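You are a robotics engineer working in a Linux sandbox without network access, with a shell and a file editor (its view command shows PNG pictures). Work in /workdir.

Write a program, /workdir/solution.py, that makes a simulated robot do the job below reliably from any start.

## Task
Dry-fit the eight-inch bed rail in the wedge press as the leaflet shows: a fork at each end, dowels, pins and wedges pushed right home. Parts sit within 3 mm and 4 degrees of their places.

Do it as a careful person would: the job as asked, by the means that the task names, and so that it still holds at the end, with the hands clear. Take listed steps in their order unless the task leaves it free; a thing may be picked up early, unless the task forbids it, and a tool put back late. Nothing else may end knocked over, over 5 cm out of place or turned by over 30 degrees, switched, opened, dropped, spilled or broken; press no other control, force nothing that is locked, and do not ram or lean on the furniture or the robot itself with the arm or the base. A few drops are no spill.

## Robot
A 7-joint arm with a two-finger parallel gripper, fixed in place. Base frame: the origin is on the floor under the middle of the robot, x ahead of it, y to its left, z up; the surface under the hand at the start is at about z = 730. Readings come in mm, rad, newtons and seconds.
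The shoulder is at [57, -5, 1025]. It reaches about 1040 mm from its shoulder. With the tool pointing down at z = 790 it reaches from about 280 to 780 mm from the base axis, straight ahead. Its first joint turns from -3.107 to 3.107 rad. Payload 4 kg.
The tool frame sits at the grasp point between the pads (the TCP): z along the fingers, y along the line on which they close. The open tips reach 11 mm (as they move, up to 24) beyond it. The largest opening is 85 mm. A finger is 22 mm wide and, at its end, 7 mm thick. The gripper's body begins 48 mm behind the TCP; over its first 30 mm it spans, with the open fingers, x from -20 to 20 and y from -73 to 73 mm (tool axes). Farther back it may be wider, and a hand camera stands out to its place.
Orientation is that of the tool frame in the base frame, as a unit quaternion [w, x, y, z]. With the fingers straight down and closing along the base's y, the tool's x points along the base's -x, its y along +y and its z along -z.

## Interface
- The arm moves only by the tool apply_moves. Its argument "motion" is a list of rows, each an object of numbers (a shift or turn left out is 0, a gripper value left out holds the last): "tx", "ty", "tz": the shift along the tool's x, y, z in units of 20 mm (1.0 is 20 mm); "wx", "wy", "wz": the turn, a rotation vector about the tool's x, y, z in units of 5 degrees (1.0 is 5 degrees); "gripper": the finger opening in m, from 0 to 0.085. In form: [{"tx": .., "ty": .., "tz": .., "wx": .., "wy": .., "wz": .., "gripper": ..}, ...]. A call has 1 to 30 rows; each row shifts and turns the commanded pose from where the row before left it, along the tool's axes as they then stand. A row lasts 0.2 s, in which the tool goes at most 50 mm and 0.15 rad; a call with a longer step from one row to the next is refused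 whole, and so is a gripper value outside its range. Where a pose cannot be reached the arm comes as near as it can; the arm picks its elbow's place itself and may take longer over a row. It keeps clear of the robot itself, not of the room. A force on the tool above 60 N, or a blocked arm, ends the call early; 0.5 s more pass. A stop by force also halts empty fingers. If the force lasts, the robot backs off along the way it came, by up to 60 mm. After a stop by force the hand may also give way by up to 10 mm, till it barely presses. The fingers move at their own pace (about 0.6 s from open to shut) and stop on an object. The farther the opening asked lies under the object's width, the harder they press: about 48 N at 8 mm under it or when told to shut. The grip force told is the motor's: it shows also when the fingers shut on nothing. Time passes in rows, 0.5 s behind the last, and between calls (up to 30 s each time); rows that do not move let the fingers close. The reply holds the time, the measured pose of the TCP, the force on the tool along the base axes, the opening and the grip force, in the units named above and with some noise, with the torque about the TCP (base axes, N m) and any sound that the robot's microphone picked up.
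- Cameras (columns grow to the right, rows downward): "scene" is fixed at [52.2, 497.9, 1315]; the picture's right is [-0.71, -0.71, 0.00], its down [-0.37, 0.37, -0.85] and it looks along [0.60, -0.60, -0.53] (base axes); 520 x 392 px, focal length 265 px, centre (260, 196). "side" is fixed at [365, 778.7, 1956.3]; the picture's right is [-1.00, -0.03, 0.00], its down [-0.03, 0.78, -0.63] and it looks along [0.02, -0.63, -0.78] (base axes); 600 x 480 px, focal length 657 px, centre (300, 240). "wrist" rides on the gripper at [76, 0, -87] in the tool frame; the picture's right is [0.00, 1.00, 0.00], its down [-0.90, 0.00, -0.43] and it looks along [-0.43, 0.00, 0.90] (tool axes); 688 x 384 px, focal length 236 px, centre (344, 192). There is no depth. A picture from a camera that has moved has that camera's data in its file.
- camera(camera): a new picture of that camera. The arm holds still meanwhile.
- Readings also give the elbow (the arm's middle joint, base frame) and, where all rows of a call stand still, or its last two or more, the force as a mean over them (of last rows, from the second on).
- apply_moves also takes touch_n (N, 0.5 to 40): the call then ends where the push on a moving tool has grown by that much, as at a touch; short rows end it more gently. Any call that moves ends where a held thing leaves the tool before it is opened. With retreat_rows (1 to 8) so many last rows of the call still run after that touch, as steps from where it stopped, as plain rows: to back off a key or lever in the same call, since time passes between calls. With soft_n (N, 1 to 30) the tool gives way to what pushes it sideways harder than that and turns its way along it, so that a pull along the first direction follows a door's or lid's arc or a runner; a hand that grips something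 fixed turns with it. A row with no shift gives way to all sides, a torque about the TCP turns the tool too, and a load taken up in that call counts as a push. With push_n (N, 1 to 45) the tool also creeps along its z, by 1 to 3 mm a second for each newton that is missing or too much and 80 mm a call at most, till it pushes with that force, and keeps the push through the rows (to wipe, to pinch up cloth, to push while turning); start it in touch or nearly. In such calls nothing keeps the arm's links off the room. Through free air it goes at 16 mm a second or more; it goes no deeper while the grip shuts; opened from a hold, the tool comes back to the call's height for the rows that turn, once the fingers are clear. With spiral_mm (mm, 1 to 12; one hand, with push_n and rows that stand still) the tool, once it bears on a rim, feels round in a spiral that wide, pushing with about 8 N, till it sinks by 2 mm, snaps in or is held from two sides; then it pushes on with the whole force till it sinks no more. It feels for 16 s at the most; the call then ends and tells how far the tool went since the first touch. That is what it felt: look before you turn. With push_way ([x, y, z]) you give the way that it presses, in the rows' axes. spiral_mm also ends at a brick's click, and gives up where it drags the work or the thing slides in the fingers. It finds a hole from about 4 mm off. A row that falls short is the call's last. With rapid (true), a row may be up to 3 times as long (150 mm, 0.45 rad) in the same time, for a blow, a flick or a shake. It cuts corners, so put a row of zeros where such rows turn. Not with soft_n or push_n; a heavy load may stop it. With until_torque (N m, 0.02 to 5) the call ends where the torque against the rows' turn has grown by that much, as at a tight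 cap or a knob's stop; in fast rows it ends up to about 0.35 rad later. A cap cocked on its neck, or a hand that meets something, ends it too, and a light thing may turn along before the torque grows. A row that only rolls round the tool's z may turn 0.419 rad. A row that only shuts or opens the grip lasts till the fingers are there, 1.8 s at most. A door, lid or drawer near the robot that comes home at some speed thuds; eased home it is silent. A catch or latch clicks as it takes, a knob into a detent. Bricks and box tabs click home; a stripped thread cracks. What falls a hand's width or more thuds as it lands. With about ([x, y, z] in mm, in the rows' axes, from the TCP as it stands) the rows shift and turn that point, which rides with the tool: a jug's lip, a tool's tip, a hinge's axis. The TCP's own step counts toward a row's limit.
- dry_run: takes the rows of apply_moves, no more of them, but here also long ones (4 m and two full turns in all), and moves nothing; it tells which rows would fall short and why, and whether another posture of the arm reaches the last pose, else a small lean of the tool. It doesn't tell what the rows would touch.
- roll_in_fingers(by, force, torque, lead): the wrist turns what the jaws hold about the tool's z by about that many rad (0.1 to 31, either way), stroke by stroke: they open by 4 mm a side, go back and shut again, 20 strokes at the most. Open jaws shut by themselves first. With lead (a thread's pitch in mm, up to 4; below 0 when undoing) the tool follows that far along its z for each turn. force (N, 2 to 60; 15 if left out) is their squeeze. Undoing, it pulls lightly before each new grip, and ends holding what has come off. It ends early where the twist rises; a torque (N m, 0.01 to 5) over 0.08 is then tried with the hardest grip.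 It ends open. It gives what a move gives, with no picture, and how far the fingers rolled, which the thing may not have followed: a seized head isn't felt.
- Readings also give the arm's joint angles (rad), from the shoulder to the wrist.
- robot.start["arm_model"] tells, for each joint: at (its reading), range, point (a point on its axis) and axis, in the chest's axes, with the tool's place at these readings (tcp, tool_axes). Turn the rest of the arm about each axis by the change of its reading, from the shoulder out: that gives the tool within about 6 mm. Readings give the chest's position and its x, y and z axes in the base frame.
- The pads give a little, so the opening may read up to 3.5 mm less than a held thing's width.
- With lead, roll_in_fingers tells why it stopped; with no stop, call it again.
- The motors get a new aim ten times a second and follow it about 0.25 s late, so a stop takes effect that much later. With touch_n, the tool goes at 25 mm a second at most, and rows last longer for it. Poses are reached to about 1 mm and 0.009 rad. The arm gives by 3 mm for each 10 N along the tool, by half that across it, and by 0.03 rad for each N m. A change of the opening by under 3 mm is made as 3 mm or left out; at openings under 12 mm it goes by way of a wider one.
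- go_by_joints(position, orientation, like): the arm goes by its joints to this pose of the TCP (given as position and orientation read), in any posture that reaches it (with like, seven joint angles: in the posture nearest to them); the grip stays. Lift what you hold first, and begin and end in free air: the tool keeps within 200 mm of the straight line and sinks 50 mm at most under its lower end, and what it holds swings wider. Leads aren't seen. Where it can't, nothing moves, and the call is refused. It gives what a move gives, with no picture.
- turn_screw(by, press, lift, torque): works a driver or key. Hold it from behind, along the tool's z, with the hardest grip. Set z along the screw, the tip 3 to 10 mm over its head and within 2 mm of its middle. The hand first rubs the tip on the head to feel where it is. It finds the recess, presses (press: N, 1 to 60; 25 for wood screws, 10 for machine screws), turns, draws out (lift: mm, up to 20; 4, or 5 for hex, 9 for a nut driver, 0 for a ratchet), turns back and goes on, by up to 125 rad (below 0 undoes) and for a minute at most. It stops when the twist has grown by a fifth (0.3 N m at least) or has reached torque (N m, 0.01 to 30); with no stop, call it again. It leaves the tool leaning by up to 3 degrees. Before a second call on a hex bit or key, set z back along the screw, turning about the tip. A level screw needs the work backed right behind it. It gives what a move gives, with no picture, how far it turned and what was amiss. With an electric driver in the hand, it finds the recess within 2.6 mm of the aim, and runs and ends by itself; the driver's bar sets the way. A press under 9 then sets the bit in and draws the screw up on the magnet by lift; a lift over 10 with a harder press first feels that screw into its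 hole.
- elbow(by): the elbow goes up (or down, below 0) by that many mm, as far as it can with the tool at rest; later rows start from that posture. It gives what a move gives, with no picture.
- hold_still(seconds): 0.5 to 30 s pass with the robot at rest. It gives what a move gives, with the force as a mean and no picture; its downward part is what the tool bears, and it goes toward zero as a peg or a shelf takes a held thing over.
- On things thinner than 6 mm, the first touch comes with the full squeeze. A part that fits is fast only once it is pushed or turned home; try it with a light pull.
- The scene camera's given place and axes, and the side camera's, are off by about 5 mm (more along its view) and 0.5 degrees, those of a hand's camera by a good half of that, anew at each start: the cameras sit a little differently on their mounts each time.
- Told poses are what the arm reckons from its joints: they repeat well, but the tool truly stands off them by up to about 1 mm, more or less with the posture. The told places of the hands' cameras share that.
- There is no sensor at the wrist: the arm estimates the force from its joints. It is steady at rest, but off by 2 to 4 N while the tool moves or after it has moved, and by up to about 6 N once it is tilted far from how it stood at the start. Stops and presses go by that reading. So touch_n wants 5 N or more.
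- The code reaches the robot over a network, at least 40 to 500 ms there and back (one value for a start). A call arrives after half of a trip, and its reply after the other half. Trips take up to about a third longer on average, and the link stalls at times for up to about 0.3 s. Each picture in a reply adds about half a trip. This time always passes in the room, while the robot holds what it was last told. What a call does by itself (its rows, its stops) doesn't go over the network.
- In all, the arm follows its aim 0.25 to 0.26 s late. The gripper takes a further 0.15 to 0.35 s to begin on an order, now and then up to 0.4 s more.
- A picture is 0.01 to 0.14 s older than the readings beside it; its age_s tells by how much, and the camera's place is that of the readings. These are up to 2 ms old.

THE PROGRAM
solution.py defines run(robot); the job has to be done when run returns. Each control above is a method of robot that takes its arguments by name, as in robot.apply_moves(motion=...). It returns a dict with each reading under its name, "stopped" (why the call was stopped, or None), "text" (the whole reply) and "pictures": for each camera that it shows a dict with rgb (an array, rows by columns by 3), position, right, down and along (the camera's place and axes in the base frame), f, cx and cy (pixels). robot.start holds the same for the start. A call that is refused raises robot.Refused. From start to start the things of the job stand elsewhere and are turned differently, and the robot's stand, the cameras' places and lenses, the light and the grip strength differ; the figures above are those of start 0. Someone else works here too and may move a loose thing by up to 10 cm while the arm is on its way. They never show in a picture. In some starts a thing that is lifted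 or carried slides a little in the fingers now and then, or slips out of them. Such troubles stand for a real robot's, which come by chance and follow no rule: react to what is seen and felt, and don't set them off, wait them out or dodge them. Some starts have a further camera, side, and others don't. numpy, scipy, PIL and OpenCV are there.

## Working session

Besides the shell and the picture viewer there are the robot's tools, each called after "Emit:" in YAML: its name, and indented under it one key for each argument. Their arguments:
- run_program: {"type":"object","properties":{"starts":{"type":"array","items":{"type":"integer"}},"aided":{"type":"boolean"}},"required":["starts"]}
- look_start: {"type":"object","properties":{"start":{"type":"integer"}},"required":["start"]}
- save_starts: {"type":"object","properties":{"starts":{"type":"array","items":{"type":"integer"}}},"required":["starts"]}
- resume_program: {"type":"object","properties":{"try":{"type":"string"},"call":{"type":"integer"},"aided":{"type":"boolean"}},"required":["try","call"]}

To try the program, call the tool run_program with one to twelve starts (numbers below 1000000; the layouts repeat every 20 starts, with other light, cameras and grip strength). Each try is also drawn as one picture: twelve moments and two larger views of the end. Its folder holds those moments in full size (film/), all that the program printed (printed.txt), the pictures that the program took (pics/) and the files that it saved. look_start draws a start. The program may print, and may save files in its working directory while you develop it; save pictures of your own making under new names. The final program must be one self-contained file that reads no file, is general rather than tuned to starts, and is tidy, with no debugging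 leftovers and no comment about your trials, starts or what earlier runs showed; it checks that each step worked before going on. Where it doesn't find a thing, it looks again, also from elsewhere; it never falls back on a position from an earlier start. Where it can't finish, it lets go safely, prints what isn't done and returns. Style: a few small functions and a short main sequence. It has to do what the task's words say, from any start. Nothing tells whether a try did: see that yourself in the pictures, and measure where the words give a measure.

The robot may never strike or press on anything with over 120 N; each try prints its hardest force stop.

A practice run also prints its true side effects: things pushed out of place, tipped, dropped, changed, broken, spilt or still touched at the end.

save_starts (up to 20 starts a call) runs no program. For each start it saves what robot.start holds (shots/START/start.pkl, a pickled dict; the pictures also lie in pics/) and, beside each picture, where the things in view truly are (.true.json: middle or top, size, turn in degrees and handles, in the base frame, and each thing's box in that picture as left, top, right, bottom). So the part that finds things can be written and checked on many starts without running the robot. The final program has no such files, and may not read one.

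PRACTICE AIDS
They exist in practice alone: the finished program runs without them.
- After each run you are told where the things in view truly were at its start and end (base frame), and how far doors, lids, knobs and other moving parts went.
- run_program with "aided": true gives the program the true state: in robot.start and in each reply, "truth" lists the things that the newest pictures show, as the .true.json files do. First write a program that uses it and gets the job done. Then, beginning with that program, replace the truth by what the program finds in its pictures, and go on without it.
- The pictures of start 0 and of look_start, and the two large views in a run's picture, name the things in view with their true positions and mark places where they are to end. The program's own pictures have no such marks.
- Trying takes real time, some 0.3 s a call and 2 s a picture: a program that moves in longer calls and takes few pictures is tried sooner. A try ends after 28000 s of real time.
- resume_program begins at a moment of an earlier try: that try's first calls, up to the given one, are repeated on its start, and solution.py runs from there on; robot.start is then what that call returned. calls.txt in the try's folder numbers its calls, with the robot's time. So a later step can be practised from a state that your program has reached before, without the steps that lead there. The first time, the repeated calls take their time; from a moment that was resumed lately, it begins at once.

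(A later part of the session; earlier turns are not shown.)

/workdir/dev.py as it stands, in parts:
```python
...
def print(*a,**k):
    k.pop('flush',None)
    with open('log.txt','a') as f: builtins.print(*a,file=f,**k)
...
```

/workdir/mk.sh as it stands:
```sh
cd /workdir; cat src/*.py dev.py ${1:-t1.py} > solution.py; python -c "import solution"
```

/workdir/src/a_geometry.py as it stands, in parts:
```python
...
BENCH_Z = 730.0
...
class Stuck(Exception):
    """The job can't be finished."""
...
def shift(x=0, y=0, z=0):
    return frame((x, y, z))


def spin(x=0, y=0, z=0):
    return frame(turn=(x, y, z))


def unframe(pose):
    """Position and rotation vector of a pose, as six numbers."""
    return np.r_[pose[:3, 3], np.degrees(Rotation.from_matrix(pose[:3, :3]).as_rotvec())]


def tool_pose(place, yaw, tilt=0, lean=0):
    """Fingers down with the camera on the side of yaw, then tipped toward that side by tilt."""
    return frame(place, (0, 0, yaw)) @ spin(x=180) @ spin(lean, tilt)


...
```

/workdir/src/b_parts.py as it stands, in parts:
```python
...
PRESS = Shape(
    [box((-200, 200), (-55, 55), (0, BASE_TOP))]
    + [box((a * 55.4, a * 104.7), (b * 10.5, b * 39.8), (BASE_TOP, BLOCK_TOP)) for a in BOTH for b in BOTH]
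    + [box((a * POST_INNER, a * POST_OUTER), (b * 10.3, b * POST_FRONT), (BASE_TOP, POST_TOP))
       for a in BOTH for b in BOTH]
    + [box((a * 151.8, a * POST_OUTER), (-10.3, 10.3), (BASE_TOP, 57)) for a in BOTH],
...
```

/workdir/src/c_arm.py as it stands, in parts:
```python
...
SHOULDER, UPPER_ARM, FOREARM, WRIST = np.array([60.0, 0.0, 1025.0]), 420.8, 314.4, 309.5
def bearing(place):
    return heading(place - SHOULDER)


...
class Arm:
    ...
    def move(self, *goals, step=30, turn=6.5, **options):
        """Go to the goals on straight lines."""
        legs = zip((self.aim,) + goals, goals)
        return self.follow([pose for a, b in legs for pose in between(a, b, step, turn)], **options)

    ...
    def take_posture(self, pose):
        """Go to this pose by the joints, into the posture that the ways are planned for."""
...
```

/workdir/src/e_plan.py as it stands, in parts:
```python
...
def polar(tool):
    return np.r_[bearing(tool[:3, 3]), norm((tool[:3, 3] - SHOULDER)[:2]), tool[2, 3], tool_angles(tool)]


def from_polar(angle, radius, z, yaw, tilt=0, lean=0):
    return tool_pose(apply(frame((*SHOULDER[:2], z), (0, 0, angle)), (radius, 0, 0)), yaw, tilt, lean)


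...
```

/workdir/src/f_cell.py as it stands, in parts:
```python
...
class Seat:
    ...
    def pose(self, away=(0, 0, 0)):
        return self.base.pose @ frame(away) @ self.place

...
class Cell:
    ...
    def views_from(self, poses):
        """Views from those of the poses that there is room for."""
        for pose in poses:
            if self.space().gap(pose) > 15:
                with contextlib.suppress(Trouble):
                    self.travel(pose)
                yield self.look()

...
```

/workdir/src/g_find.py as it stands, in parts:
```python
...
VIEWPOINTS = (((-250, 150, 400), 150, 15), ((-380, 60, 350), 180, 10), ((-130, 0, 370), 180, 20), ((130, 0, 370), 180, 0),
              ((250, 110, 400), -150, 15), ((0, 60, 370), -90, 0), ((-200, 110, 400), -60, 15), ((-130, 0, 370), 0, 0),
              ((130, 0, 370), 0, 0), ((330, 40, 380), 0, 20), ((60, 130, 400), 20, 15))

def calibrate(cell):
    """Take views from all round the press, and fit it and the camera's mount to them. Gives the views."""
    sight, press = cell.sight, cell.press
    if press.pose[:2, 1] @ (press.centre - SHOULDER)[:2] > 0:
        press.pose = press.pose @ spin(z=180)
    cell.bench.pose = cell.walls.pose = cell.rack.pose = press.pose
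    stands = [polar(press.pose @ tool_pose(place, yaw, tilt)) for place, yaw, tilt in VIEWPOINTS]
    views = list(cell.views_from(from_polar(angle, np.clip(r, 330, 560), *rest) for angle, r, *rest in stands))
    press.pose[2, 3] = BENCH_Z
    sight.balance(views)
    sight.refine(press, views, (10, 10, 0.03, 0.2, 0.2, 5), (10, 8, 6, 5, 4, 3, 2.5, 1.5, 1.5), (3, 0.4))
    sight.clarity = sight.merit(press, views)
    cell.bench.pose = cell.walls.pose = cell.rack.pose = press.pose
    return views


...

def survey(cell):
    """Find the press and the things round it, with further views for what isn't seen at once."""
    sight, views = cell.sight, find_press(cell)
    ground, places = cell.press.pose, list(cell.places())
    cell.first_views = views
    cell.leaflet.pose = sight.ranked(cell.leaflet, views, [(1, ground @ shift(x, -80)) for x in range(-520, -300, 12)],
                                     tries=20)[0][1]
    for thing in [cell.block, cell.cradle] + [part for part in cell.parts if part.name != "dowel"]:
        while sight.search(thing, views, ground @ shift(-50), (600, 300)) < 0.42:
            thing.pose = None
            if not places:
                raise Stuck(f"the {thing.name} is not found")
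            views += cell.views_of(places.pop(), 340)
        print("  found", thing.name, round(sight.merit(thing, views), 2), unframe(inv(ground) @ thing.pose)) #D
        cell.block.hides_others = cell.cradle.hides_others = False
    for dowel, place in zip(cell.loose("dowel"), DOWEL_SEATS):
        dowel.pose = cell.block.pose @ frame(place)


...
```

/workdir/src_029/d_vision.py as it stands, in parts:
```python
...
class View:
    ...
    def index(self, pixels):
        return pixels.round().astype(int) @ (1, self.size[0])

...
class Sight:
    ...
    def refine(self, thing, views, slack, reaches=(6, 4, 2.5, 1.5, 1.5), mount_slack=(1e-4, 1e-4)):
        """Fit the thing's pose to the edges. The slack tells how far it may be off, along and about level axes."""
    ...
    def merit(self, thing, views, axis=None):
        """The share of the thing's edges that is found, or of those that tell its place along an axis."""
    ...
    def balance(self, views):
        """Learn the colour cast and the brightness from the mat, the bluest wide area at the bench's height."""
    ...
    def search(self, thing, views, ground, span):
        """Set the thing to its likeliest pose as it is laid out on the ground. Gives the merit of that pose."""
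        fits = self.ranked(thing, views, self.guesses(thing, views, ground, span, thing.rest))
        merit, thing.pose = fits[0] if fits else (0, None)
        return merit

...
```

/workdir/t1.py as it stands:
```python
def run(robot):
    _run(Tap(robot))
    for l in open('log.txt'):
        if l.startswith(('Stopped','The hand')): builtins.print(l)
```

Emit:
run_program:
  starts: [146,147,156,158,141,144,152,148,157,154]
  aided: true

```text
start 146: the program ran to its end; ended at 92 s after 31 calls; force stops 0; side effects: none; picture: runs/030_start146/film.png
truly, at the start (base frame, mm): wide cherry board middle [495.0, 396.0, 805.0], turned 0.0 degrees; narrow cherry board middle [495.0, 324.0, 773.0], turned 0.0 degrees; shouldered batten middle [319.0, 33.0, 741.0], turned -91.0 degrees; walnut fork middle [365.0, -391.0, 782.0], turned -94.0 degrees; steel pin middle [495.0, -244.0, 755.0], turned -90.0 degrees; red wedge middle [410.0, 22.0, 740.0], turned 91.0 degrees; walnut fork middle [485.0, -386.0, 782.0], turned -72.0 degrees; steel pin middle [495.0, -297.0, 755.0], turned -90.0 degrees; red wedge middle [403.0, -131.0, 740.0], turned -125.0 degrees; fluted dowel middle [348.0, -246.0, 756.0], turned -90.0 degrees; fluted dowel middle [348.0, -290.0, 756.0], turned -90.0 degrees; fluted dowel middle [348.0, -334.0, 756.0], turned -90.0 degrees; fluted dowel middle [392.0, -246.0, 756.0], turned -90.0 degrees; fluted dowel middle [392.0, -290.0, 756.0], turned -90.0 degrees; fluted dowel middle [392.0, -334.0, 756.0], turned -90.0 degrees
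truly, at the end (base frame, mm): wide cherry board middle [495.0, 396.0, 805.0], turned 0.0 degrees; narrow cherry board middle [495.0, 324.0, 773.0], turned 0.0 degrees; shouldered batten middle [319.0, 33.0, 741.0], turned -91.0 degrees; walnut fork middle [365.0, -391.0, 782.0], turned -94.0 degrees; steel pin middle [495.0, -244.0, 755.0], turned -90.0 degrees; red wedge middle [410.0, 22.0, 740.0], turned 91.0 degrees; walnut fork middle [485.0, -386.0, 782.0], turned -72.0 degrees; steel pin middle [495.0, -297.0, 755.0], turned -90.0 degrees; red wedge middle [403.0, -131.0, 740.0], turned -125.0 degrees; fluted dowel middle [348.0, -246.0, 756.0], turned -90.0 degrees; fluted dowel middle [348.0, -290.0, 756.0], turned -90.0 degrees; fluted dowel middle [348.0, -334.0, 756.0], turned -90.0 degrees; fluted dowel middle [392.0, -246.0, 756.0], turned -90.0 degrees; fluted dowel middle [392.0, -290.0, 756.0], turned -90.0 degrees; fluted dowel middle [392.0, -334.0, 756.0], turned -90.0 degrees
{'wide board': 1.2, 'narrow board': 1.3, 'batten': 1.6, 'fork': 2.0, 'pin': 2.1, 'wedge': 2.2, 'dowel': 1.5} cpu 43
POSTURE [0.431, 0.182, 0.068, 1.272, 0.136, 1.787, -2.176] [-0.07  0.11 -0.01  0.03  0.14 -0.  ] None PRESS 0.5180097904160867 [516.47  35.25 726.82  -0.     0.01 -89.81] PRESS 0.9025437164358704 [516.81  36.31 730.     0.03  -0.05  90.09] 11 dowel block 0.92 pin cradle 0.92 wide board 1.0 narrow board 1.02 batten 0.98 fork 1.01 fork 0.97 wedge 0.97 wedge 0.97 pin 0.77 pin 0.72

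start 147: the program ran to its end; ended at 73 s after 31 calls; force stops 0; side effects: none; picture: runs/030_start147/film.png
truly, at the start (base frame, mm): wide cherry board middle [445.0, 346.0, 805.0], turned 0.0 degrees; narrow cherry board middle [445.0, 274.0, 773.0], turned 0.0 degrees; shouldered batten middle [289.0, -12.0, 741.0], turned -86.0 degrees; walnut fork middle [404.0, -445.0, 782.0], turned -108.0 degrees; steel pin middle [445.0, -293.0, 755.0], turned -90.0 degrees; red wedge middle [378.0, 71.0, 740.0], turned 123.0 degrees; walnut fork middle [474.0, -461.0, 782.0], turned -102.0 degrees; steel pin middle [445.0, -347.0, 755.0], turned -90.0 degrees; red wedge middle [360.0, -153.0, 740.0], turned -82.0 degrees; fluted dowel middle [298.0, -296.0, 756.0], turned -90.0 degrees; fluted dowel middle [298.0, -340.0, 756.0], turned -90.0 degrees; fluted dowel middle [298.0, -384.0, 756.0], turned -90.0 degrees; fluted dowel middle [342.0, -296.0, 756.0], turned -90.0 degrees; fluted dowel middle [342.0, -340.0, 756.0], turned -90.0 degrees; fluted dowel middle [342.0, -384.0, 756.0], turned -90.0 degrees; rail leaflet middle [639.0, -445.0, 863.0], turned -90.0 degrees
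truly, at the end (base frame, mm): wide cherry board middle [445.0, 346.0, 805.0], turned 0.0 degrees; narrow cherry board middle [445.0, 274.0, 773.0], turned 0.0 degrees; shouldered batten middle [289.0, -12.0, 741.0], turned -86.0 degrees; walnut fork middle [404.0, -445.0, 782.0], turned -108.0 degrees; steel pin middle [445.0, -293.0, 755.0], turned -90.0 degrees; red wedge middle [378.0, 71.0, 740.0], turned 123.0 degrees; walnut fork middle [474.0, -461.0, 782.0], turned -102.0 degrees; steel pin middle [445.0, -347.0, 755.0], turned -90.0 degrees; red wedge middle [360.0, -153.0, 740.0], turned -82.0 degrees; fluted dowel middle [298.0, -296.0, 756.0], turned -90.0 degrees; fluted dowel middle [298.0, -340.0, 756.0], turned -90.0 degrees; fluted dowel middle [298.0, -384.0, 756.0], turned -90.0 degrees; fluted dowel middle [342.0, -296.0, 756.0], turned -90.0 degrees; fluted dowel middle [342.0, -340.0, 756.0], turned -90.0 degrees; fluted dowel middle [342.0, -384.0, 756.0], turned -90.0 degrees
{'wide board': 0.6, 'narrow board': 0.7, 'batten': 0.9, 'fork': 0.7, 'pin': 1.0, 'wedge': 1.0, 'dowel': 0.8} cpu 42
POSTURE [-0.532, 0.178, 0.119, 1.278, 0.122, 1.784, -2.164] [ 0.42  0.9  -0.13  0.12 -0.23 -0.04] None PRESS 0.6156350797124115 [468.56 -15.55 724.91  -0.    -0.   -90.18] PRESS 0.9387534607327124 [466.54 -14.89 730.     0.01   0.04  90.01] 11 dowel block 0.93 pin cradle 0.93 wide board 0.96 narrow board 0.99 batten 0.95 fork 0.95 fork 0.96 wedge 0.94 wedge 0.92 pin 0.76 pin 0.74

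start 156: the program ran to its end; ended at 72 s after 31 calls; force stops 0; side effects: none; picture: runs/030_start156/film.png
truly, at the start (base frame, mm): wide cherry board middle [445.0, 296.0, 805.0], turned 0.0 degrees; narrow cherry board middle [445.0, 224.0, 773.0], turned 0.0 degrees; shouldered batten middle [285.0, -69.0, 741.0], turned -93.0 degrees; walnut fork middle [423.0, -490.0, 782.0], turned -18.0 degrees; steel pin middle [445.0, -344.0, 755.0], turned -90.0 degrees; red wedge middle [353.0, -4.0, 740.0], turned -85.0 degrees; walnut fork middle [493.0, -449.0, 782.0], turned -67.0 degrees; steel pin middle [445.0, -397.0, 755.0], turned -90.0 degrees; red wedge middle [355.0, -193.0, 740.0], turned -83.0 degrees; fluted dowel middle [298.0, -346.0, 756.0], turned -90.0 degrees; fluted dowel middle [298.0, -390.0, 756.0], turned -90.0 degrees; fluted dowel middle [298.0, -434.0, 756.0], turned -90.0 degrees; fluted dowel middle [342.0, -346.0, 756.0], turned -90.0 degrees; fluted dowel middle [342.0, -390.0, 756.0], turned -90.0 degrees; fluted dowel middle [342.0, -434.0, 756.0], turned -90.0 degrees
truly, at the end (base frame, mm): wide cherry board middle [445.0, 296.0, 805.0], turned 0.0 degrees; narrow cherry board middle [445.0, 224.0, 773.0], turned 0.0 degrees; shouldered batten middle [285.0, -69.0, 741.0], turned -93.0 degrees; walnut fork middle [423.0, -490.0, 782.0], turned -18.0 degrees; steel pin middle [445.0, -344.0, 755.0], turned -90.0 degrees; red wedge middle [353.0, -4.0, 740.0], turned -85.0 degrees; walnut fork middle [493.0, -449.0, 782.0], turned -67.0 degrees; steel pin middle [445.0, -397.0, 755.0], turned -90.0 degrees; red wedge middle [355.0, -193.0, 740.0], turned -83.0 degrees; fluted dowel middle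 [298.0, -346.0, 756.0], turned -90.0 degrees; fluted dowel middle [298.0, -390.0, 756.0], turned -90.0 degrees; fluted dowel middle [298.0, -434.0, 756.0], turned -90.0 degrees; fluted dowel middle [342.0, -346.0, 756.0], turned -90.0 degrees; fluted dowel middle [342.0, -390.0, 756.0], turned -90.0 degrees; fluted dowel middle [342.0, -434.0, 756.0], turned -90.0 degrees
{'wide board': 0.6, 'narrow board': 0.4, 'batten': 0.2, 'fork': 1.1, 'pin': 1.5, 'wedge': 1.1, 'dowel': 0.5} cpu 43
POSTURE [-0.346, 0.183, 0.122, 1.272, 0.126, 1.787, -2.166] [-0.25  0.07 -0.04  0.06  0.18  0.07] None PRESS 0.565877516630133 [465.21 -65.97 732.44   0.     0.   -90.05] PRESS 0.9278573570873936 [466.97 -64.53 730.     0.04  -0.04  90.03] 11 dowel block 0.92 pin cradle 0.88 wide board 0.97 narrow board 1.0 batten 0.92 fork 0.87 fork 0.88 wedge 0.93 wedge 0.93 pin 0.73 pin 0.68

start 158: the program ran to its end; ended at 75 s after 31 calls; force stops 0; side effects: none; picture: runs/030_start158/film.png
truly, at the start (base frame, mm): wide cherry board middle [495.0, 296.0, 805.0], turned 0.0 degrees; narrow cherry board middle [604.0, 88.0, 765.0], turned -72.0 degrees; shouldered batten middle [355.0, -47.0, 741.0], turned -91.0 degrees; walnut fork middle [400.0, -501.0, 782.0], turned -77.0 degrees; steel pin middle [495.0, -344.0, 755.0], turned -90.0 degrees; red wedge middle [416.0, 52.0, 740.0], turned 97.0 degrees; walnut fork middle [470.0, -485.0, 782.0], turned -86.0 degrees; steel pin middle [495.0, -397.0, 755.0], turned -90.0 degrees; red wedge middle [410.0, -161.0, 740.0], turned -84.0 degrees; fluted dowel middle [348.0, -346.0, 756.0], turned -90.0 degrees; fluted dowel middle [348.0, -390.0, 756.0], turned -90.0 degrees; fluted dowel middle [348.0, -434.0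, 756.0], turned -90.0 degrees; fluted dowel middle [392.0, -346.0, 756.0], turned -90.0 degrees; fluted dowel middle [392.0, -390.0, 756.0], turned -90.0 degrees; fluted dowel middle [392.0, -434.0, 756.0], turned -90.0 degrees
truly, at the end (base frame, mm): wide cherry board middle [495.0, 296.0, 805.0], turned 0.0 degrees; narrow cherry board middle [604.0, 88.0, 765.0], turned -72.0 degrees; shouldered batten middle [355.0, -47.0, 741.0], turned -91.0 degrees; walnut fork middle [400.0, -501.0, 782.0], turned -77.0 degrees; steel pin middle [495.0, -344.0, 755.0], turned -90.0 degrees; red wedge middle [416.0, 52.0, 740.0], turned 97.0 degrees; walnut fork middle [470.0, -485.0, 782.0], turned -86.0 degrees; steel pin middle [495.0, -397.0, 755.0], turned -90.0 degrees; red wedge middle [410.0, -161.0, 740.0], turned -84.0 degrees; fluted dowel middle [348.0, -346.0, 756.0], turned -90.0 degrees; fluted dowel middle [348.0, -390.0, 756.0], turned -90.0 degrees; fluted dowel middle [348.0, -434.0, 756.0], turned -90.0 degrees; fluted dowel middle [392.0, -346.0, 756.0], turned -90.0 degrees; fluted dowel middle [392.0, -390.0, 756.0], turned -90.0 degrees; fluted dowel middle [392.0, -434.0, 756.0], turned -90.0 degrees
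{'wide board': 0.9, 'narrow board': 0.7, 'batten': 1.1, 'fork': 1.6, 'pin': 0.7, 'wedge': 1.5, 'dowel': 1.3} cpu 45
POSTURE [-0.145, 0.18, 0.117, 1.278, 0.126, 1.782, -2.169] [-0.36  0.26  0.14  0.3  -0.01  0.06] None PRESS 0.4773271766946517 [517.46 -66.03 732.79   0.    -0.   -89.84] PRESS 0.8978701797522896 [516.07 -65.07 730.     0.04   0.04  90.01] 11 dowel block 0.99 pin cradle 0.84 wide board 1.04 narrow board 1.05 batten 0.96 fork 1.02 fork 0.94 wedge 0.95 wedge 0.92 pin 0.74 pin 0.73

start 141: the program ran to its end; ended at 75 s after 31 calls; force stops 0; side effects: none; picture: runs/030_start141/film.png
truly, at the start (base frame, mm): wide cherry board middle [595.0, -35.0, 805.0], turned -45.0 degrees; narrow cherry board middle [550.0, -210.0, 765.0], turned -94.0 degrees; shouldered batten middle [288.0, -117.0, 741.0], turned 54.0 degrees; walnut fork middle [40.0, -556.0, 782.0], turned -158.0 degrees; steel pin middle [143.0, -487.0, 755.0], turned -135.0 degrees; red wedge middle [347.0, -179.0, 740.0], turned 53.0 degrees; walnut fork middle [108.0, -610.0, 782.0], turned -133.0 degrees; steel pin middle [105.0, -524.0, 755.0], turned -135.0 degrees; red wedge middle [266.0, -278.0, 740.0], turned 47.0 degrees; fluted dowel middle [37.0, -385.0, 756.0], turned -135.0 degrees; fluted dowel middle [6.0, -416.0, 756.0], turned -135.0 degrees; fluted dowel middle [68.0, -416.0, 756.0], turned -135.0 degrees; fluted dowel middle [37.0, -447.0, 756.0], turned -135.0 degrees; fluted dowel middle [6.0, -478.0, 756.0], turned -135.0 degrees
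truly, at the end (base frame, mm): wide cherry board middle [595.0, -35.0, 805.0], turned -45.0 degrees; narrow cherry board middle [550.0, -210.0, 765.0], turned -94.0 degrees; shouldered batten middle [288.0, -117.0, 741.0], turned 54.0 degrees; walnut fork middle [40.0, -556.0, 782.0], turned -158.0 degrees; steel pin middle [143.0, -487.0, 755.0], turned -135.0 degrees; red wedge middle [347.0, -179.0, 740.0], turned 53.0 degrees; walnut fork middle [108.0, -610.0, 782.0], turned -133.0 degrees; steel pin middle [105.0, -524.0, 755.0], turned -135.0 degrees; red wedge middle [266.0, -278.0, 740.0], turned 47.0 degrees; fluted dowel middle [37.0, -385.0, 756.0], turned -135.0 degrees; fluted dowel middle [6.0, -416.0, 756.0], turned -135.0 degrees; fluted dowel middle [-25.0, -447.0, 756.0], turned -135.0 degrees; fluted dowel middle [68.0, -416.0, 756.0], turned -135.0 degrees; fluted dowel middle [37.0, -447.0, 756.0], turned -135.0 degrees; fluted dowel middle [6.0, -478.0, 756.0], turned -135.0 degrees
{'wide board': 1.4, 'narrow board': 1.6, 'batten': 1.0, 'fork': 1.4, 'pin': 2.1, 'wedge': 1.3, 'dowel': 1.3} cpu 44
POSTURE [-1.087, 0.183, -0.002, 1.271, 0.141, 1.785, -2.189] [-0.57 -0.2   0.    0.06 -0.22  0.04] None PRESS 0.4014888808385575 [ 354.62 -300.98  730.41   -0.     -0.     44.98] PRESS 0.8938618295769333 [ 356.02 -305.22  730.     -0.04   -0.1    45.06] 11 dowel block 0.93 pin cradle 0.91 wide board 1.01 narrow board 1.03 batten 0.93 fork 0.91 fork 0.86 wedge 0.93 wedge 0.93 pin 0.7 pin 0.68

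start 144: the program ran to its end; ended at 77 s after 32 calls; force stops 0; side effects: none; picture: runs/030_start144/film.png
truly, at the start (base frame, mm): wide cherry board middle [595.0, -35.0, 805.0], turned -45.0 degrees; narrow cherry board middle [544.0, -85.0, 773.0], turned -45.0 degrees; shouldered batten middle [239.0, -193.0, 741.0], turned -132.0 degrees; walnut fork middle [-15.0, -549.0, 782.0], turned -111.0 degrees; steel pin middle [143.0, -487.0, 755.0], turned -135.0 degrees; red wedge middle [341.0, -177.0, 740.0], turned 45.0 degrees; walnut fork middle [36.0, -594.0, 782.0], turned -147.0 degrees; steel pin middle [105.0, -524.0, 755.0], turned -135.0 degrees; red wedge middle [261.0, -263.0, 740.0], turned -130.0 degrees; fluted dowel middle [-25.0, -447.0, 756.0], turned -135.0 degrees; fluted dowel middle [68.0, -416.0, 756.0], turned -135.0 degrees; fluted dowel middle [37.0, -447.0, 756.0], turned -135.0 degrees; fluted dowel middle [6.0, -478.0, 756.0], turned -135.0 degrees
truly, at the end (base frame, mm): wide cherry board middle [595.0, -35.0, 805.0], turned -45.0 degrees; narrow cherry board middle [544.0, -85.0, 773.0], turned -45.0 degrees; shouldered batten middle [239.0, -193.0, 741.0], turned -132.0 degrees; walnut fork middle [-15.0, -549.0, 782.0], turned -111.0 degrees; steel pin middle [143.0, -487.0, 755.0], turned -135.0 degrees; red wedge middle [341.0, -177.0, 740.0], turned 45.0 degrees; walnut fork middle [36.0, -594.0, 782.0], turned -147.0 degrees; steel pin middle [105.0, -524.0, 755.0], turned -135.0 degrees; red wedge middle [261.0, -263.0, 740.0], turned -130.0 degrees; fluted dowel middle [37.0, -385.0, 756.0], turned -135.0 degrees; fluted dowel middle [6.0, -416.0, 756.0], turned -135.0 degrees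; fluted dowel middle [68.0, -416.0, 756.0], turned -135.0 degrees; fluted dowel middle [37.0, -447.0, 756.0], turned -135.0 degrees; fluted dowel middle [6.0, -478.0, 756.0], turned -135.0 degrees
{'wide board': 1.9, 'narrow board': 2.2, 'batten': 1.3, 'fork': 2.0, 'pin': 3.0, 'wedge': 2.5, 'dowel': 2.4} cpu 43
POSTURE [-1.314, 0.183, 0.098, 1.272, 0.127, 1.789, -2.168] [-0.16  0.63 -0.33  0.01  0.13 -0.  ] None PRESS 0.39519286637625634 [ 353.21 -307.62  726.39    0.      0.     45.18] PRESS 0.859851901639791 [ 353.17 -305.53  730.      0.06    0.1    44.91] 11 dowel block 0.94 pin cradle 0.96 wide board 1.03 narrow board 1.04 batten 0.96 fork 0.99 fork 1.01 wedge 0.96 wedge 0.92 pin 0.72 pin 0.74

start 152: the program ran to its end; ended at 88 s after 33 calls; force stops 0; side effects: none; picture: runs/030_start152/film.png
truly, at the start (base frame, mm): wide cherry board middle [701.0, -70.0, 805.0], turned -45.0 degrees; narrow cherry board middle [587.0, -400.0, 765.0], turned -127.0 degrees; shouldered batten middle [331.0, -194.0, 741.0], turned -135.0 degrees; walnut fork middle [138.0, -610.0, 782.0], turned -142.0 degrees; steel pin middle [249.0, -522.0, 755.0], turned -135.0 degrees; red wedge middle [418.0, -246.0, 740.0], turned 54.0 degrees; walnut fork middle [189.0, -656.0, 782.0], turned -133.0 degrees; steel pin middle [211.0, -560.0, 755.0], turned -135.0 degrees; red wedge middle [316.0, -333.0, 740.0], turned 24.0 degrees; fluted dowel middle [143.0, -420.0, 756.0], turned -135.0 degrees; fluted dowel middle [112.0, -451.0, 756.0], turned -135.0 degrees; fluted dowel middle [81.0, -482.0, 756.0], turned -135.0 degrees; fluted dowel middle [174.0, -451.0, 756.0], turned -135.0 degrees; fluted dowel middle [143.0, -482.0, 756.0], turned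 -135.0 degrees; fluted dowel middle [112.0, -513.0, 756.0], turned -135.0 degrees
truly, at the end (base frame, mm): wide cherry board middle [701.0, -70.0, 805.0], turned -45.0 degrees; narrow cherry board middle [587.0, -400.0, 765.0], turned -127.0 degrees; shouldered batten middle [331.0, -194.0, 741.0], turned -135.0 degrees; walnut fork middle [138.0, -610.0, 782.0], turned -142.0 degrees; steel pin middle [249.0, -522.0, 755.0], turned -135.0 degrees; red wedge middle [418.0, -246.0, 740.0], turned 54.0 degrees; walnut fork middle [189.0, -656.0, 782.0], turned -133.0 degrees; steel pin middle [211.0, -560.0, 755.0], turned -135.0 degrees; red wedge middle [316.0, -333.0, 740.0], turned 24.0 degrees; fluted dowel middle [143.0, -420.0, 756.0], turned -135.0 degrees; fluted dowel middle [112.0, -451.0, 756.0], turned -135.0 degrees; fluted dowel middle [81.0, -482.0, 756.0], turned -135.0 degrees; fluted dowel middle [174.0, -451.0, 756.0], turned -135.0 degrees; fluted dowel middle [143.0, -482.0, 756.0], turned -135.0 degrees; fluted dowel middle [112.0, -513.0, 756.0], turned -135.0 degrees
{'wide board': 0.9, 'narrow board': 1.3, 'batten': 0.5, 'fork': 1.5, 'pin': 2.5, 'wedge': 1.6, 'dowel': 1.4} cpu 43
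POSTURE [-1.395, 0.183, 0.051, 1.271, 0.134, 1.789, -2.175] [ 0.17  0.16  0.03 -0.04 -0.04 -0.08] None PRESS 0.44924915212603195 [ 461.46 -336.04  728.33    0.      0.01 -133.96] PRESS 0.9167765391732913 [ 461.89 -340.83  730.      0.04   -0.07   45.04] 11 dowel block 0.94 pin cradle 0.92 wide board 1.04 narrow board 1.04 batten 0.98 fork 0.95 fork 0.94 wedge 0.97 wedge 0.94 pin 0.75 pin 0.7

start 148: the program ran to its end; ended at 83 s after 33 calls; force stops 0; side effects: none; picture: runs/030_start148/film.png
truly, at the start (base frame, mm): wide cherry board middle [545.0, 246.0, 805.0], turned 0.0 degrees; narrow cherry board middle [545.0, 174.0, 773.0], turned 0.0 degrees; shouldered batten middle [381.0, -96.0, 741.0], turned -90.0 degrees; walnut fork middle [447.0, -551.0, 782.0], turned -108.0 degrees; steel pin middle [545.0, -394.0, 755.0], turned -90.0 degrees; red wedge middle [456.0, 62.0, 740.0], turned -101.0 degrees; walnut fork middle [569.0, -538.0, 782.0], turned -118.0 degrees; steel pin middle [545.0, -447.0, 755.0], turned -90.0 degrees; red wedge middle [459.0, -183.0, 740.0], turned -79.0 degrees; fluted dowel middle [398.0, -396.0, 756.0], turned -90.0 degrees; fluted dowel middle [398.0, -440.0, 756.0], turned -90.0 degrees; fluted dowel middle [398.0, -484.0, 756.0], turned -90.0 degrees; fluted dowel middle [442.0, -396.0, 756.0], turned -90.0 degrees; fluted dowel middle [442.0, -440.0, 756.0], turned -90.0 degrees; fluted dowel middle [442.0, -484.0, 756.0], turned -90.0 degrees
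truly, at the end (base frame, mm): wide cherry board middle [545.0, 246.0, 805.0], turned 0.0 degrees; narrow cherry board middle [545.0, 174.0, 773.0], turned 0.0 degrees; shouldered batten middle [381.0, -96.0, 741.0], turned -90.0 degrees; walnut fork middle [447.0, -551.0, 782.0], turned -108.0 degrees; steel pin middle [545.0, -394.0, 755.0], turned -90.0 degrees; red wedge middle [456.0, 62.0, 740.0], turned -101.0 degrees; walnut fork middle [569.0, -538.0, 782.0], turned -118.0 degrees; steel pin middle [545.0, -447.0, 755.0], turned -90.0 degrees; red wedge middle [459.0, -183.0, 740.0], turned -79.0 degrees; fluted dowel middle [398.0, -396.0, 756.0], turned -90.0 degrees; fluted dowel middle [398.0, -440.0, 756.0], turned -90.0 degrees; fluted dowel middle [398.0, -484.0, 756.0], turned -90.0 degrees; fluted dowel middle [442.0, -396.0, 756.0], turned -90.0 degrees; fluted dowel middle [442.0, -440.0, 756.0], turned -90.0 degrees; fluted dowel middle [442.0, -484.0, 756.0], turned -90.0 degrees
{'wide board': 0.9, 'narrow board': 1.0, 'batten': 0.9, 'fork': 1.3, 'pin': 1.4, 'wedge': 1.4, 'dowel': 0.9} cpu 43
POSTURE [-1.192, 0.182, 0.113, 1.274, 0.127, 1.785, -2.169] [-0.58  0.3   0.2   0.07  0.25  0.12] None PRESS 0.43760106530605725 [ 574.57 -109.04  725.15    0.      0.     88.94] PRESS 0.9025823319070514 [ 566.56 -114.12  730.      0.11    0.07   90.06] 11 dowel block 0.95 pin cradle 0.93 wide board 0.98 narrow board 1.01 batten 1.0 fork 0.93 fork 0.93 wedge 0.97 wedge 0.92 pin 0.7 pin 0.71

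start 157: the program ran to its end; ended at 78 s after 33 calls; force stops 0; side effects: none; picture: runs/030_start157/film.png
truly, at the start (base frame, mm): wide cherry board middle [595.0, -247.0, 805.0], turned -45.0 degrees; narrow cherry board middle [544.0, -298.0, 773.0], turned -45.0 degrees; shouldered batten middle [242.0, -391.0, 741.0], turned -131.0 degrees; walnut fork middle [-8.0, -782.0, 782.0], turned -126.0 degrees; steel pin middle [143.0, -699.0, 755.0], turned -135.0 degrees; red wedge middle [372.0, -366.0, 740.0], turned 46.0 degrees; walnut fork middle [97.0, -808.0, 782.0], turned -125.0 degrees; steel pin middle [105.0, -736.0, 755.0], turned -135.0 degrees; red wedge middle [236.0, -494.0, 740.0], turned -138.0 degrees; fluted dowel middle [37.0, -597.0, 756.0], turned -135.0 degrees; fluted dowel middle [6.0, -628.0, 756.0], turned -135.0 degrees; fluted dowel middle [-25.0, -659.0, 756.0], turned -135.0 degrees; fluted dowel middle [68.0, -628.0, 756.0], turned -135.0 degrees; fluted dowel middle [37.0, -659.0, 756.0], turned -135.0 degrees; fluted dowel middle [6.0, -690.0, 756.0], turned -135.0 degrees
truly, at the end (base frame, mm): wide cherry board middle [595.0, -247.0, 805.0], turned -45.0 degrees; narrow cherry board middle [544.0, -298.0, 773.0], turned -45.0 degrees; shouldered batten middle [242.0, -391.0, 741.0], turned -131.0 degrees; walnut fork middle [-8.0, -782.0, 782.0], turned -126.0 degrees; steel pin middle [143.0, -699.0, 755.0], turned -135.0 degrees; red wedge middle [372.0, -366.0, 740.0], turned 46.0 degrees; walnut fork middle [97.0, -808.0, 782.0], turned -125.0 degrees; steel pin middle [105.0, -736.0, 755.0], turned -135.0 degrees; red wedge middle [236.0, -494.0, 740.0], turned -138.0 degrees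; fluted dowel middle [37.0, -597.0, 756.0], turned -135.0 degrees; fluted dowel middle [6.0, -628.0, 756.0], turned -135.0 degrees; fluted dowel middle [-25.0, -659.0, 756.0], turned -135.0 degrees; fluted dowel middle [68.0, -628.0, 756.0], turned -135.0 degrees; fluted dowel middle [37.0, -659.0, 756.0], turned -135.0 degrees; fluted dowel middle [6.0, -690.0, 756.0], turned -135.0 degrees
{'wide board': 0.9, 'narrow board': 1.2, 'batten': 0.8, 'fork': 1.6, 'pin': 1.7, 'wedge': 1.5, 'dowel': 0.9} cpu 44
POSTURE [-1.148, 0.183, 0.03, 1.272, 0.141, 1.787, -2.183] [ 0.06 -0.02  0.21  0.07  0.16  0.1 ] None PRESS 0.661640210144041 [ 357.   -516.78  726.02    0.      0.   -134.81] PRESS 0.8827611228838178 [ 355.64 -517.17  730.      0.05   -0.09   45.03] 11 dowel block 1.03 pin cradle 0.89 wide board 1.03 narrow board 1.03 batten 0.95 fork 0.98 fork 0.91 wedge 0.97 wedge 0.96 pin 0.73 pin 0.7

start 154: the program ran to its end; ended at 73 s after 33 calls; force stops 0; side effects: none; picture: runs/030_start154/film.png
truly, at the start (base frame, mm): wide cherry board middle [395.0, 346.0, 805.0], turned 0.0 degrees; narrow cherry board middle [395.0, 274.0, 773.0], turned 0.0 degrees; shouldered batten middle [255.0, -39.0, 741.0], turned -90.0 degrees; walnut fork middle [355.0, -417.0, 782.0], turned -69.0 degrees; steel pin middle [395.0, -294.0, 755.0], turned -90.0 degrees; red wedge middle [315.0, 76.0, 740.0], turned 80.0 degrees; walnut fork middle [444.0, -406.0, 782.0], turned -78.0 degrees; steel pin middle [395.0, -347.0, 755.0], turned -90.0 degrees; red wedge middle [314.0, -55.0, 740.0], turned 81.0 degrees; fluted dowel middle [248.0, -296.0, 756.0], turned -90.0 degrees; fluted dowel middle [248.0, -340.0, 756.0], turned -90.0 degrees; fluted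 dowel middle [248.0, -384.0, 756.0], turned -90.0 degrees; fluted dowel middle [292.0, -296.0, 756.0], turned -90.0 degrees; fluted dowel middle [292.0, -340.0, 756.0], turned -90.0 degrees; fluted dowel middle [292.0, -384.0, 756.0], turned -90.0 degrees
truly, at the end (base frame, mm): wide cherry board middle [395.0, 346.0, 805.0], turned 0.0 degrees; narrow cherry board middle [395.0, 274.0, 773.0], turned 0.0 degrees; shouldered batten middle [255.0, -39.0, 741.0], turned -90.0 degrees; walnut fork middle [355.0, -417.0, 782.0], turned -69.0 degrees; steel pin middle [395.0, -294.0, 755.0], turned -90.0 degrees; red wedge middle [315.0, 76.0, 740.0], turned 80.0 degrees; walnut fork middle [444.0, -406.0, 782.0], turned -78.0 degrees; steel pin middle [395.0, -347.0, 755.0], turned -90.0 degrees; red wedge middle [314.0, -55.0, 740.0], turned 81.0 degrees; fluted dowel middle [248.0, -296.0, 756.0], turned -90.0 degrees; fluted dowel middle [248.0, -340.0, 756.0], turned -90.0 degrees; fluted dowel middle [248.0, -384.0, 756.0], turned -90.0 degrees; fluted dowel middle [292.0, -296.0, 756.0], turned -90.0 degrees; fluted dowel middle [292.0, -340.0, 756.0], turned -90.0 degrees; fluted dowel middle [292.0, -384.0, 756.0], turned -90.0 degrees
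{'wide board': 1.2, 'narrow board': 1.2, 'batten': 0.5, 'fork': 1.9, 'pin': 1.5, 'wedge': 1.3, 'dowel': 1.8} cpu 43
POSTURE [-0.887, 0.185, 0.017, 1.269, 0.141, 1.789, -2.187] [-0.33 -0.61  0.14  0.06 -0.01  0.15] None PRESS 0.4440699770488054 [416.21 -15.2  727.06   0.     0.01 -89.95] PRESS 0.8466243922417792 [416.14 -15.57 730.     0.     0.04  89.92] 11 dowel block 0.93 pin cradle 0.94 wide board 1.04 narrow board 1.01 batten 0.93 fork 0.98 fork 0.89 wedge 0.96 wedge 0.95 pin 0.67 pin 0.69
```

```bash
cd /workdir && cat > e8.py <<'E'
s=open('src/g_find.py').read()
a=s.index('def calibrate'); b=s.index('def survey')
s=s[:a]+'''def calibrate(cell, views):
    """Fit the press and the camera's mount to the views. Tells whether they bear the press out."""
    sight, press = cell.sight, cell.press
    if press.pose[:2, 1] @ (press.centre - SHOULDER)[:2] > 0:
        press.pose = press.pose @ spin(z=180)
    press.pose[2, 3], sight.mount, sight.clarity = BENCH_Z, sight.told_mount, 1.0
    sight.refine(press, views, (10, 10, 0.03, 0.2, 0.2, 5), (10, 8, 6, 5, 4, 3, 2.5, 1.5, 1.5), (3, 0.4))
    sight.clarity = sight.merit(press, views)
    print("  PRESS", sight.clarity, unframe(press.pose), len(views)) #D
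    cell.bench.pose = cell.walls.pose = cell.rack.pose = press.pose
    return sight.clarity > 0.5


def find_press(cell):
    """Look for the press from where the hand starts, then from elsewhere. Gives views from all round it."""
    arm, sight, press, start = cell.arm, cell.sight, cell.press, bearing(cell.arm.aim[:3, 3])
    arm.move(shift(z=max(0, BENCH_Z + 440 - arm.aim[2, 3])) @ arm.aim)
    with contextlib.suppress(arm.robot.Refused):
        arm.take_posture(from_polar(start, 360, BENCH_Z + 440, start - 120, 10))
    views = []
    for angle in (start, start / 2 - 20, start / 2 + 20, 50):
        cell.bench.pose = cell.walls.pose = cell.rack.pose = press.pose = None
        views += cell.views_from(from_polar(angle, 360, BENCH_Z + 440, angle + twist, 10) for twist in (-120, 0, 120))
        sight.balance(views)
        if sight.search(press, views, shift(300, -100, BENCH_Z), (500, 700)) and calibrate(cell, views):
            stands = [polar(press.pose @ tool_pose(place, yaw, tilt)) for place, yaw, tilt in VIEWPOINTS]
            around = list(cell.views_from(from_polar(a, np.clip(r, 330, 560), *rest) for a, r, *rest in stands))
            if around and calibrate(cell, around):
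                sight.balance(around)
                return around
    raise Stuck("the press is not found")


'''+s[b:]
open('src/g_find.py','w').write(s)
E
python e8.py && sh mk.sh t1.py
```

```text
(no output)
```

Emit:
run_program:
  starts: [161,167,168,174,177,172]
  aided: true

```text
start 161: the program ran to its end; ended at 1012 s after 545 calls; force stops 1, the hardest at 60 N; side effects: none; picture: runs/031_start161/film.png
truly, at the start (base frame, mm): wide cherry board middle [595.0, -35.0, 805.0], turned -45.0 degrees; narrow cherry board middle [550.0, -210.0, 765.0], turned -94.0 degrees; shouldered batten middle [288.0, -117.0, 741.0], turned 54.0 degrees; walnut fork middle [40.0, -556.0, 782.0], turned -158.0 degrees; steel pin middle [143.0, -487.0, 755.0], turned -135.0 degrees; red wedge middle [347.0, -179.0, 740.0], turned 53.0 degrees; walnut fork middle [108.0, -610.0, 782.0], turned -133.0 degrees; steel pin middle [105.0, -524.0, 755.0], turned -135.0 degrees; red wedge middle [266.0, -278.0, 740.0], turned 47.0 degrees; fluted dowel middle [37.0, -385.0, 756.0], turned -135.0 degrees; fluted dowel middle [6.0, -416.0, 756.0], turned -135.0 degrees; fluted dowel middle [-25.0, -447.0, 756.0], turned -135.0 degrees; fluted dowel middle [68.0, -416.0, 756.0], turned -135.0 degrees; fluted dowel middle [37.0, -447.0, 756.0], turned -135.0 degrees; fluted dowel middle [6.0, -478.0, 756.0], turned -135.0 degrees
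truly, at the end (base frame, mm): wide cherry board middle [354.0, -306.0, 815.0], turned -135.0 degrees; narrow cherry board middle [354.0, -306.0, 916.0], turned 45.0 degrees; shouldered batten middle [355.0, -305.0, 976.0], turned -135.0 degrees; walnut fork middle [264.0, -396.0, 913.0], turned -135.0 degrees; steel pin middle [472.0, -179.0, 1003.0], turned 45.0 degrees; red wedge middle [473.0, -186.0, 997.0], turned 45.0 degrees; walnut fork middle [446.0, -213.0, 913.0], turned 45.0 degrees; steel pin middle [229.0, -423.0, 1003.0], turned -135.0 degrees; red wedge middle [237.0, -425.0, 997.0], turned -135.0 degrees; fluted dowel middle [269.0, -391.0, 881.0], turned 16.0 degrees; fluted dowel middle [303.0, -357.0, 881.0], turned -75.0 degrees; fluted dowel middle [337.0, -323.0, 881.0], turned -135.0 degrees; fluted dowel middle [439.0, -221.0, 881.0], turned -105.0 degrees; fluted dowel middle [405.0, -255.0, 881.0], turned 165.0 degrees; fluted dowel middle [371.0, -289.0, 881.0], turned -46.0 degrees; rail leaflet middle [191.0, -723.0, 863.0], turned -136.0 degrees

start 167: the program ran to its end; ended at 1128 s after 546 calls; force stops 0; side effects: none; picture: runs/031_start167/film.png
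truly, at the start (base frame, mm): wide cherry board middle [445.0, 346.0, 805.0], turned 0.0 degrees; narrow cherry board middle [445.0, 274.0, 773.0], turned 0.0 degrees; shouldered batten middle [289.0, -13.0, 741.0], turned -86.0 degrees; walnut fork middle [404.0, -446.0, 782.0], turned -108.0 degrees; steel pin middle [445.0, -294.0, 755.0], turned -90.0 degrees; red wedge middle [378.0, 71.0, 740.0], turned 123.0 degrees; walnut fork middle [474.0, -461.0, 782.0], turned -102.0 degrees; steel pin middle [445.0, -347.0, 755.0], turned -90.0 degrees; red wedge middle [360.0, -153.0, 740.0], turned -82.0 degrees; fluted dowel middle [298.0, -296.0, 756.0], turned -90.0 degrees; fluted dowel middle [298.0, -340.0, 756.0], turned -90.0 degrees; fluted dowel middle [298.0, -384.0, 756.0], turned -90.0 degrees; fluted dowel middle [342.0, -296.0, 756.0], turned -90.0 degrees; fluted dowel middle [342.0, -340.0, 756.0], turned -90.0 degrees; fluted dowel middle [342.0, -384.0, 756.0], turned -90.0 degrees
truly, at the end (base frame, mm): wide cherry board middle [467.0, -16.0, 815.0], turned -90.0 degrees; narrow cherry board middle [467.0, -16.0, 916.0], turned -90.0 degrees; shouldered batten middle [467.0, -14.0, 976.0], turned -90.0 degrees; walnut fork middle [467.0, -144.0, 913.0], turned -90.0 degrees; steel pin middle [460.0, -188.0, 1003.0], turned -90.0 degrees; red wedge middle [468.0, 153.0, 997.0], turned 90.0 degrees; walnut fork middle [467.0, 113.0, 913.0], turned 90.0 degrees; steel pin middle [461.0, 158.0, 1003.0], turned -90.0 degrees; red wedge middle [467.0, -183.0, 997.0], turned -90.0 degrees; fluted dowel middle [467.0, -136.0, 881.0], turned 61.0 degrees; fluted dowel middle [467.0, -88.0, 881.0], turned -68.0 degrees; fluted dowel middle [467.0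, -40.0, 881.0], turned -89.0 degrees; fluted dowel middle [467.0, 104.0, 881.0], turned -61.0 degrees; fluted dowel middle [467.0, 56.0, 881.0], turned -151.0 degrees; fluted dowel middle [467.0, 8.0, 881.0], turned 45.0 degrees; rail leaflet middle [639.0, -445.0, 863.0], turned -90.0 degrees

start 168: the program ran to its end; ended at 985 s after 518 calls; force stops 0; side effects: none; picture: runs/031_start168/film.png
truly, at the start (base frame, mm): wide cherry board middle [545.0, 246.0, 805.0], turned 0.0 degrees; narrow cherry board middle [545.0, 174.0, 773.0], turned 0.0 degrees; shouldered batten middle [381.0, -96.0, 741.0], turned -90.0 degrees; walnut fork middle [447.0, -551.0, 782.0], turned -108.0 degrees; steel pin middle [545.0, -394.0, 755.0], turned -90.0 degrees; red wedge middle [456.0, 62.0, 740.0], turned -101.0 degrees; walnut fork middle [569.0, -538.0, 782.0], turned -118.0 degrees; steel pin middle [545.0, -447.0, 755.0], turned -90.0 degrees; red wedge middle [459.0, -183.0, 740.0], turned -79.0 degrees; fluted dowel middle [398.0, -396.0, 756.0], turned -90.0 degrees; fluted dowel middle [398.0, -440.0, 756.0], turned -90.0 degrees; fluted dowel middle [398.0, -484.0, 756.0], turned -90.0 degrees; fluted dowel middle [442.0, -396.0, 756.0], turned -90.0 degrees; fluted dowel middle [442.0, -440.0, 756.0], turned -90.0 degrees; fluted dowel middle [442.0, -484.0, 756.0], turned -90.0 degrees
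truly, at the end (base frame, mm): wide cherry board middle [567.0, -116.0, 815.0], turned -90.0 degrees; narrow cherry board middle [567.0, -116.0, 916.0], turned -90.0 degrees; shouldered batten middle [567.0, -115.0, 976.0], turned -90.0 degrees; walnut fork middle [567.0, 13.0, 913.0], turned 90.0 degrees; steel pin middle [561.0, -288.0, 1003.0], turned -90.0 degrees; red wedge middle [567.0, 53.0, 997.0], turned 90.0 degrees; walnut fork middle [567.0, -243.0, 913.0], turned -90.0 degrees; steel pin middle [561.0, 57.0, 1003.0], turned -90.0 degrees; red wedge middle [567.0, -283.0, 997.0], turned -90.0 degrees; fluted dowel middle [567.0, -236.0, 881.0], turned 60.0 degrees; fluted dowel middle [567.0, -188.0, 881.0], turned -29.0 degrees; fluted dowel middle [567.0, -140.0, 881.0], turned -90.0 degrees; fluted dowel middle [567.0, 4.0, 881.0], turned -100.0 degrees; fluted dowel middle [567.0, -44.0, 881.0], turned -151.0 degrees; fluted dowel middle [567.0, -92.0, 881.0], turned -90.0 degrees; rail leaflet middle [739.0, -545.0, 863.0], turned -90.0 degrees

start 174: the program ran to its end; ended at 1181 s after 528 calls; force stops 1, the hardest at 60 N; side effects: none; picture: runs/031_start174/film.png
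truly, at the start (base frame, mm): wide cherry board middle [395.0, 346.0, 805.0], turned 0.0 degrees; narrow cherry board middle [395.0, 274.0, 773.0], turned 0.0 degrees; shouldered batten middle [255.0, -39.0, 741.0], turned -90.0 degrees; walnut fork middle [355.0, -417.0, 782.0], turned -69.0 degrees; steel pin middle [395.0, -294.0, 755.0], turned -90.0 degrees; red wedge middle [315.0, 76.0, 740.0], turned 80.0 degrees; walnut fork middle [444.0, -406.0, 782.0], turned -78.0 degrees; steel pin middle [395.0, -347.0, 755.0], turned -90.0 degrees; red wedge middle [314.0, -55.0, 740.0], turned 81.0 degrees; fluted dowel middle [248.0, -296.0, 756.0], turned -90.0 degrees; fluted dowel middle [248.0, -340.0, 756.0], turned -90.0 degrees; fluted dowel middle [248.0, -384.0, 756.0], turned -90.0 degrees; fluted dowel middle [292.0, -296.0, 756.0], turned -90.0 degrees; fluted dowel middle [292.0, -340.0, 756.0], turned -90.0 degrees; fluted dowel middle [292.0, -384.0, 756.0], turned -90.0 degrees
truly, at the end (base frame, mm): wide cherry board middle [417.0, -15.0, 815.0], turned -90.0 degrees; narrow cherry board middle [417.0, -15.0, 916.0], turned -90.0 degrees; shouldered batten middle [417.0, -15.0, 976.0], turned -90.0 degrees; walnut fork middle [417.0, 114.0, 913.0], turned 90.0 degrees; steel pin middle [410.0, 158.0, 1003.0], turned -91.0 degrees; red wedge middle [418.0, -183.0, 997.0], turned -90.0 degrees; walnut fork middle [417.0, -144.0, 913.0], turned -90.0 degrees; steel pin middle [411.0, -188.0, 1003.0], turned 89.0 degrees; red wedge middle [417.0, 153.0, 997.0], turned 90.0 degrees; fluted dowel middle [417.0, -135.0, 881.0], turned 62.0 degrees; fluted dowel middle [417.0, -87.0, 881.0], turned 151.0 degrees; fluted dowel middle [417.0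, -39.0, 881.0], turned -90.0 degrees; fluted dowel middle [417.0, 105.0, 881.0], turned -60.0 degrees; fluted dowel middle [417.0, 57.0, 881.0], turned -150.0 degrees; fluted dowel middle [417.0, 9.0, 881.0], turned 1.0 degrees; rail leaflet middle [591.0, -435.0, 863.0], turned -91.0 degrees

start 177: the program ran to its end; ended at 951 s after 533 calls; force stops 1, the hardest at 60 N; side effects: none; picture: runs/031_start177/film.png
truly, at the start (base frame, mm): wide cherry board middle [595.0, -247.0, 805.0], turned -45.0 degrees; narrow cherry board middle [544.0, -298.0, 773.0], turned -45.0 degrees; shouldered batten middle [242.0, -391.0, 741.0], turned -131.0 degrees; walnut fork middle [-8.0, -782.0, 782.0], turned -126.0 degrees; steel pin middle [143.0, -699.0, 755.0], turned -135.0 degrees; red wedge middle [372.0, -366.0, 740.0], turned 46.0 degrees; walnut fork middle [97.0, -808.0, 782.0], turned -125.0 degrees; steel pin middle [105.0, -736.0, 755.0], turned -135.0 degrees; red wedge middle [236.0, -494.0, 740.0], turned -138.0 degrees; fluted dowel middle [37.0, -597.0, 756.0], turned -135.0 degrees; fluted dowel middle [6.0, -628.0, 756.0], turned -135.0 degrees; fluted dowel middle [-25.0, -659.0, 756.0], turned -135.0 degrees; fluted dowel middle [68.0, -628.0, 756.0], turned -135.0 degrees; fluted dowel middle [37.0, -659.0, 756.0], turned -135.0 degrees; fluted dowel middle [6.0, -690.0, 756.0], turned -135.0 degrees
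truly, at the end (base frame, mm): wide cherry board middle [354.0, -518.0, 815.0], turned -135.0 degrees; narrow cherry board middle [354.0, -518.0, 916.0], turned -135.0 degrees; shouldered batten middle [355.0, -518.0, 976.0], turned -135.0 degrees; walnut fork middle [446.0, -427.0, 913.0], turned 45.0 degrees; steel pin middle [473.0, -391.0, 1003.0], turned -135.0 degrees; red wedge middle [237.0, -637.0, 997.0], turned -135.0 degrees; walnut fork middle [265.0, -608.0, 913.0], turned -135.0 degrees; steel pin middle [229.0, -635.0, 1003.0], turned -135.0 degrees; red wedge middle [474.0, -399.0, 997.0], turned 45.0 degrees; fluted dowel middle [269.0, -603.0, 881.0], turned 15.0 degrees; fluted dowel middle [303.0, -569.0, 881.0], turned -76.0 degrees; fluted dowel middle [337.0, -535.0, 881.0], turned -135.0 degrees; fluted dowel middle [439.0, -433.0, 881.0], turned -105.0 degrees; fluted dowel middle [405.0, -467.0, 881.0], turned 166.0 degrees; fluted dowel middle [371.0, -501.0, 881.0], turned -135.0 degrees

start 172: the program ran to its end; ended at 1011 s after 510 calls; force stops 2, the hardest at 60 N; side effects: none; picture: runs/031_start172/film.png
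truly, at the start (base frame, mm): wide cherry board middle [701.0, -70.0, 805.0], turned -45.0 degrees; narrow cherry board middle [587.0, -400.0, 765.0], turned -127.0 degrees; shouldered batten middle [331.0, -194.0, 741.0], turned -135.0 degrees; walnut fork middle [138.0, -610.0, 782.0], turned -142.0 degrees; steel pin middle [249.0, -522.0, 755.0], turned -135.0 degrees; red wedge middle [418.0, -246.0, 740.0], turned 54.0 degrees; walnut fork middle [189.0, -656.0, 782.0], turned -133.0 degrees; steel pin middle [211.0, -560.0, 755.0], turned -135.0 degrees; red wedge middle [316.0, -333.0, 740.0], turned 24.0 degrees; fluted dowel middle [143.0, -420.0, 756.0], turned -135.0 degrees; fluted dowel middle [112.0, -451.0, 756.0], turned -135.0 degrees; fluted dowel middle [81.0, -482.0, 756.0], turned -135.0 degrees; fluted dowel middle [174.0, -451.0, 756.0], turned -135.0 degrees; fluted dowel middle [143.0, -482.0, 756.0], turned -135.0 degrees; fluted dowel middle [112.0, -513.0, 756.0], turned -135.0 degrees
truly, at the end (base frame, mm): wide cherry board middle [462.0, -340.0, 815.0], turned 45.0 degrees; narrow cherry board middle [462.0, -340.0, 916.0], turned -135.0 degrees; shouldered batten middle [462.0, -341.0, 976.0], turned -135.0 degrees; walnut fork middle [552.0, -250.0, 913.0], turned 45.0 degrees; steel pin middle [335.0, -458.0, 1003.0], turned 45.0 degrees; red wedge middle [581.0, -223.0, 997.0], turned 45.0 degrees; walnut fork middle [369.0, -432.0, 913.0], turned -135.0 degrees; steel pin middle [578.0, -214.0, 1003.0], turned -135.0 degrees; red wedge middle [343.0, -460.0, 997.0], turned -135.0 degrees; fluted dowel middle [377.0, -425.0, 881.0], turned 17.0 degrees; fluted dowel middle [479.0, -323.0, 881.0], turned -45.0 degrees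; fluted dowel middle [547.0, -255.0, 881.0], turned -105.0 degrees; fluted dowel middle [445.0, -357.0, 881.0], turned -45.0 degrees; rail leaflet middle [279.0, -766.0, 863.0], turned -135.0 degrees
```

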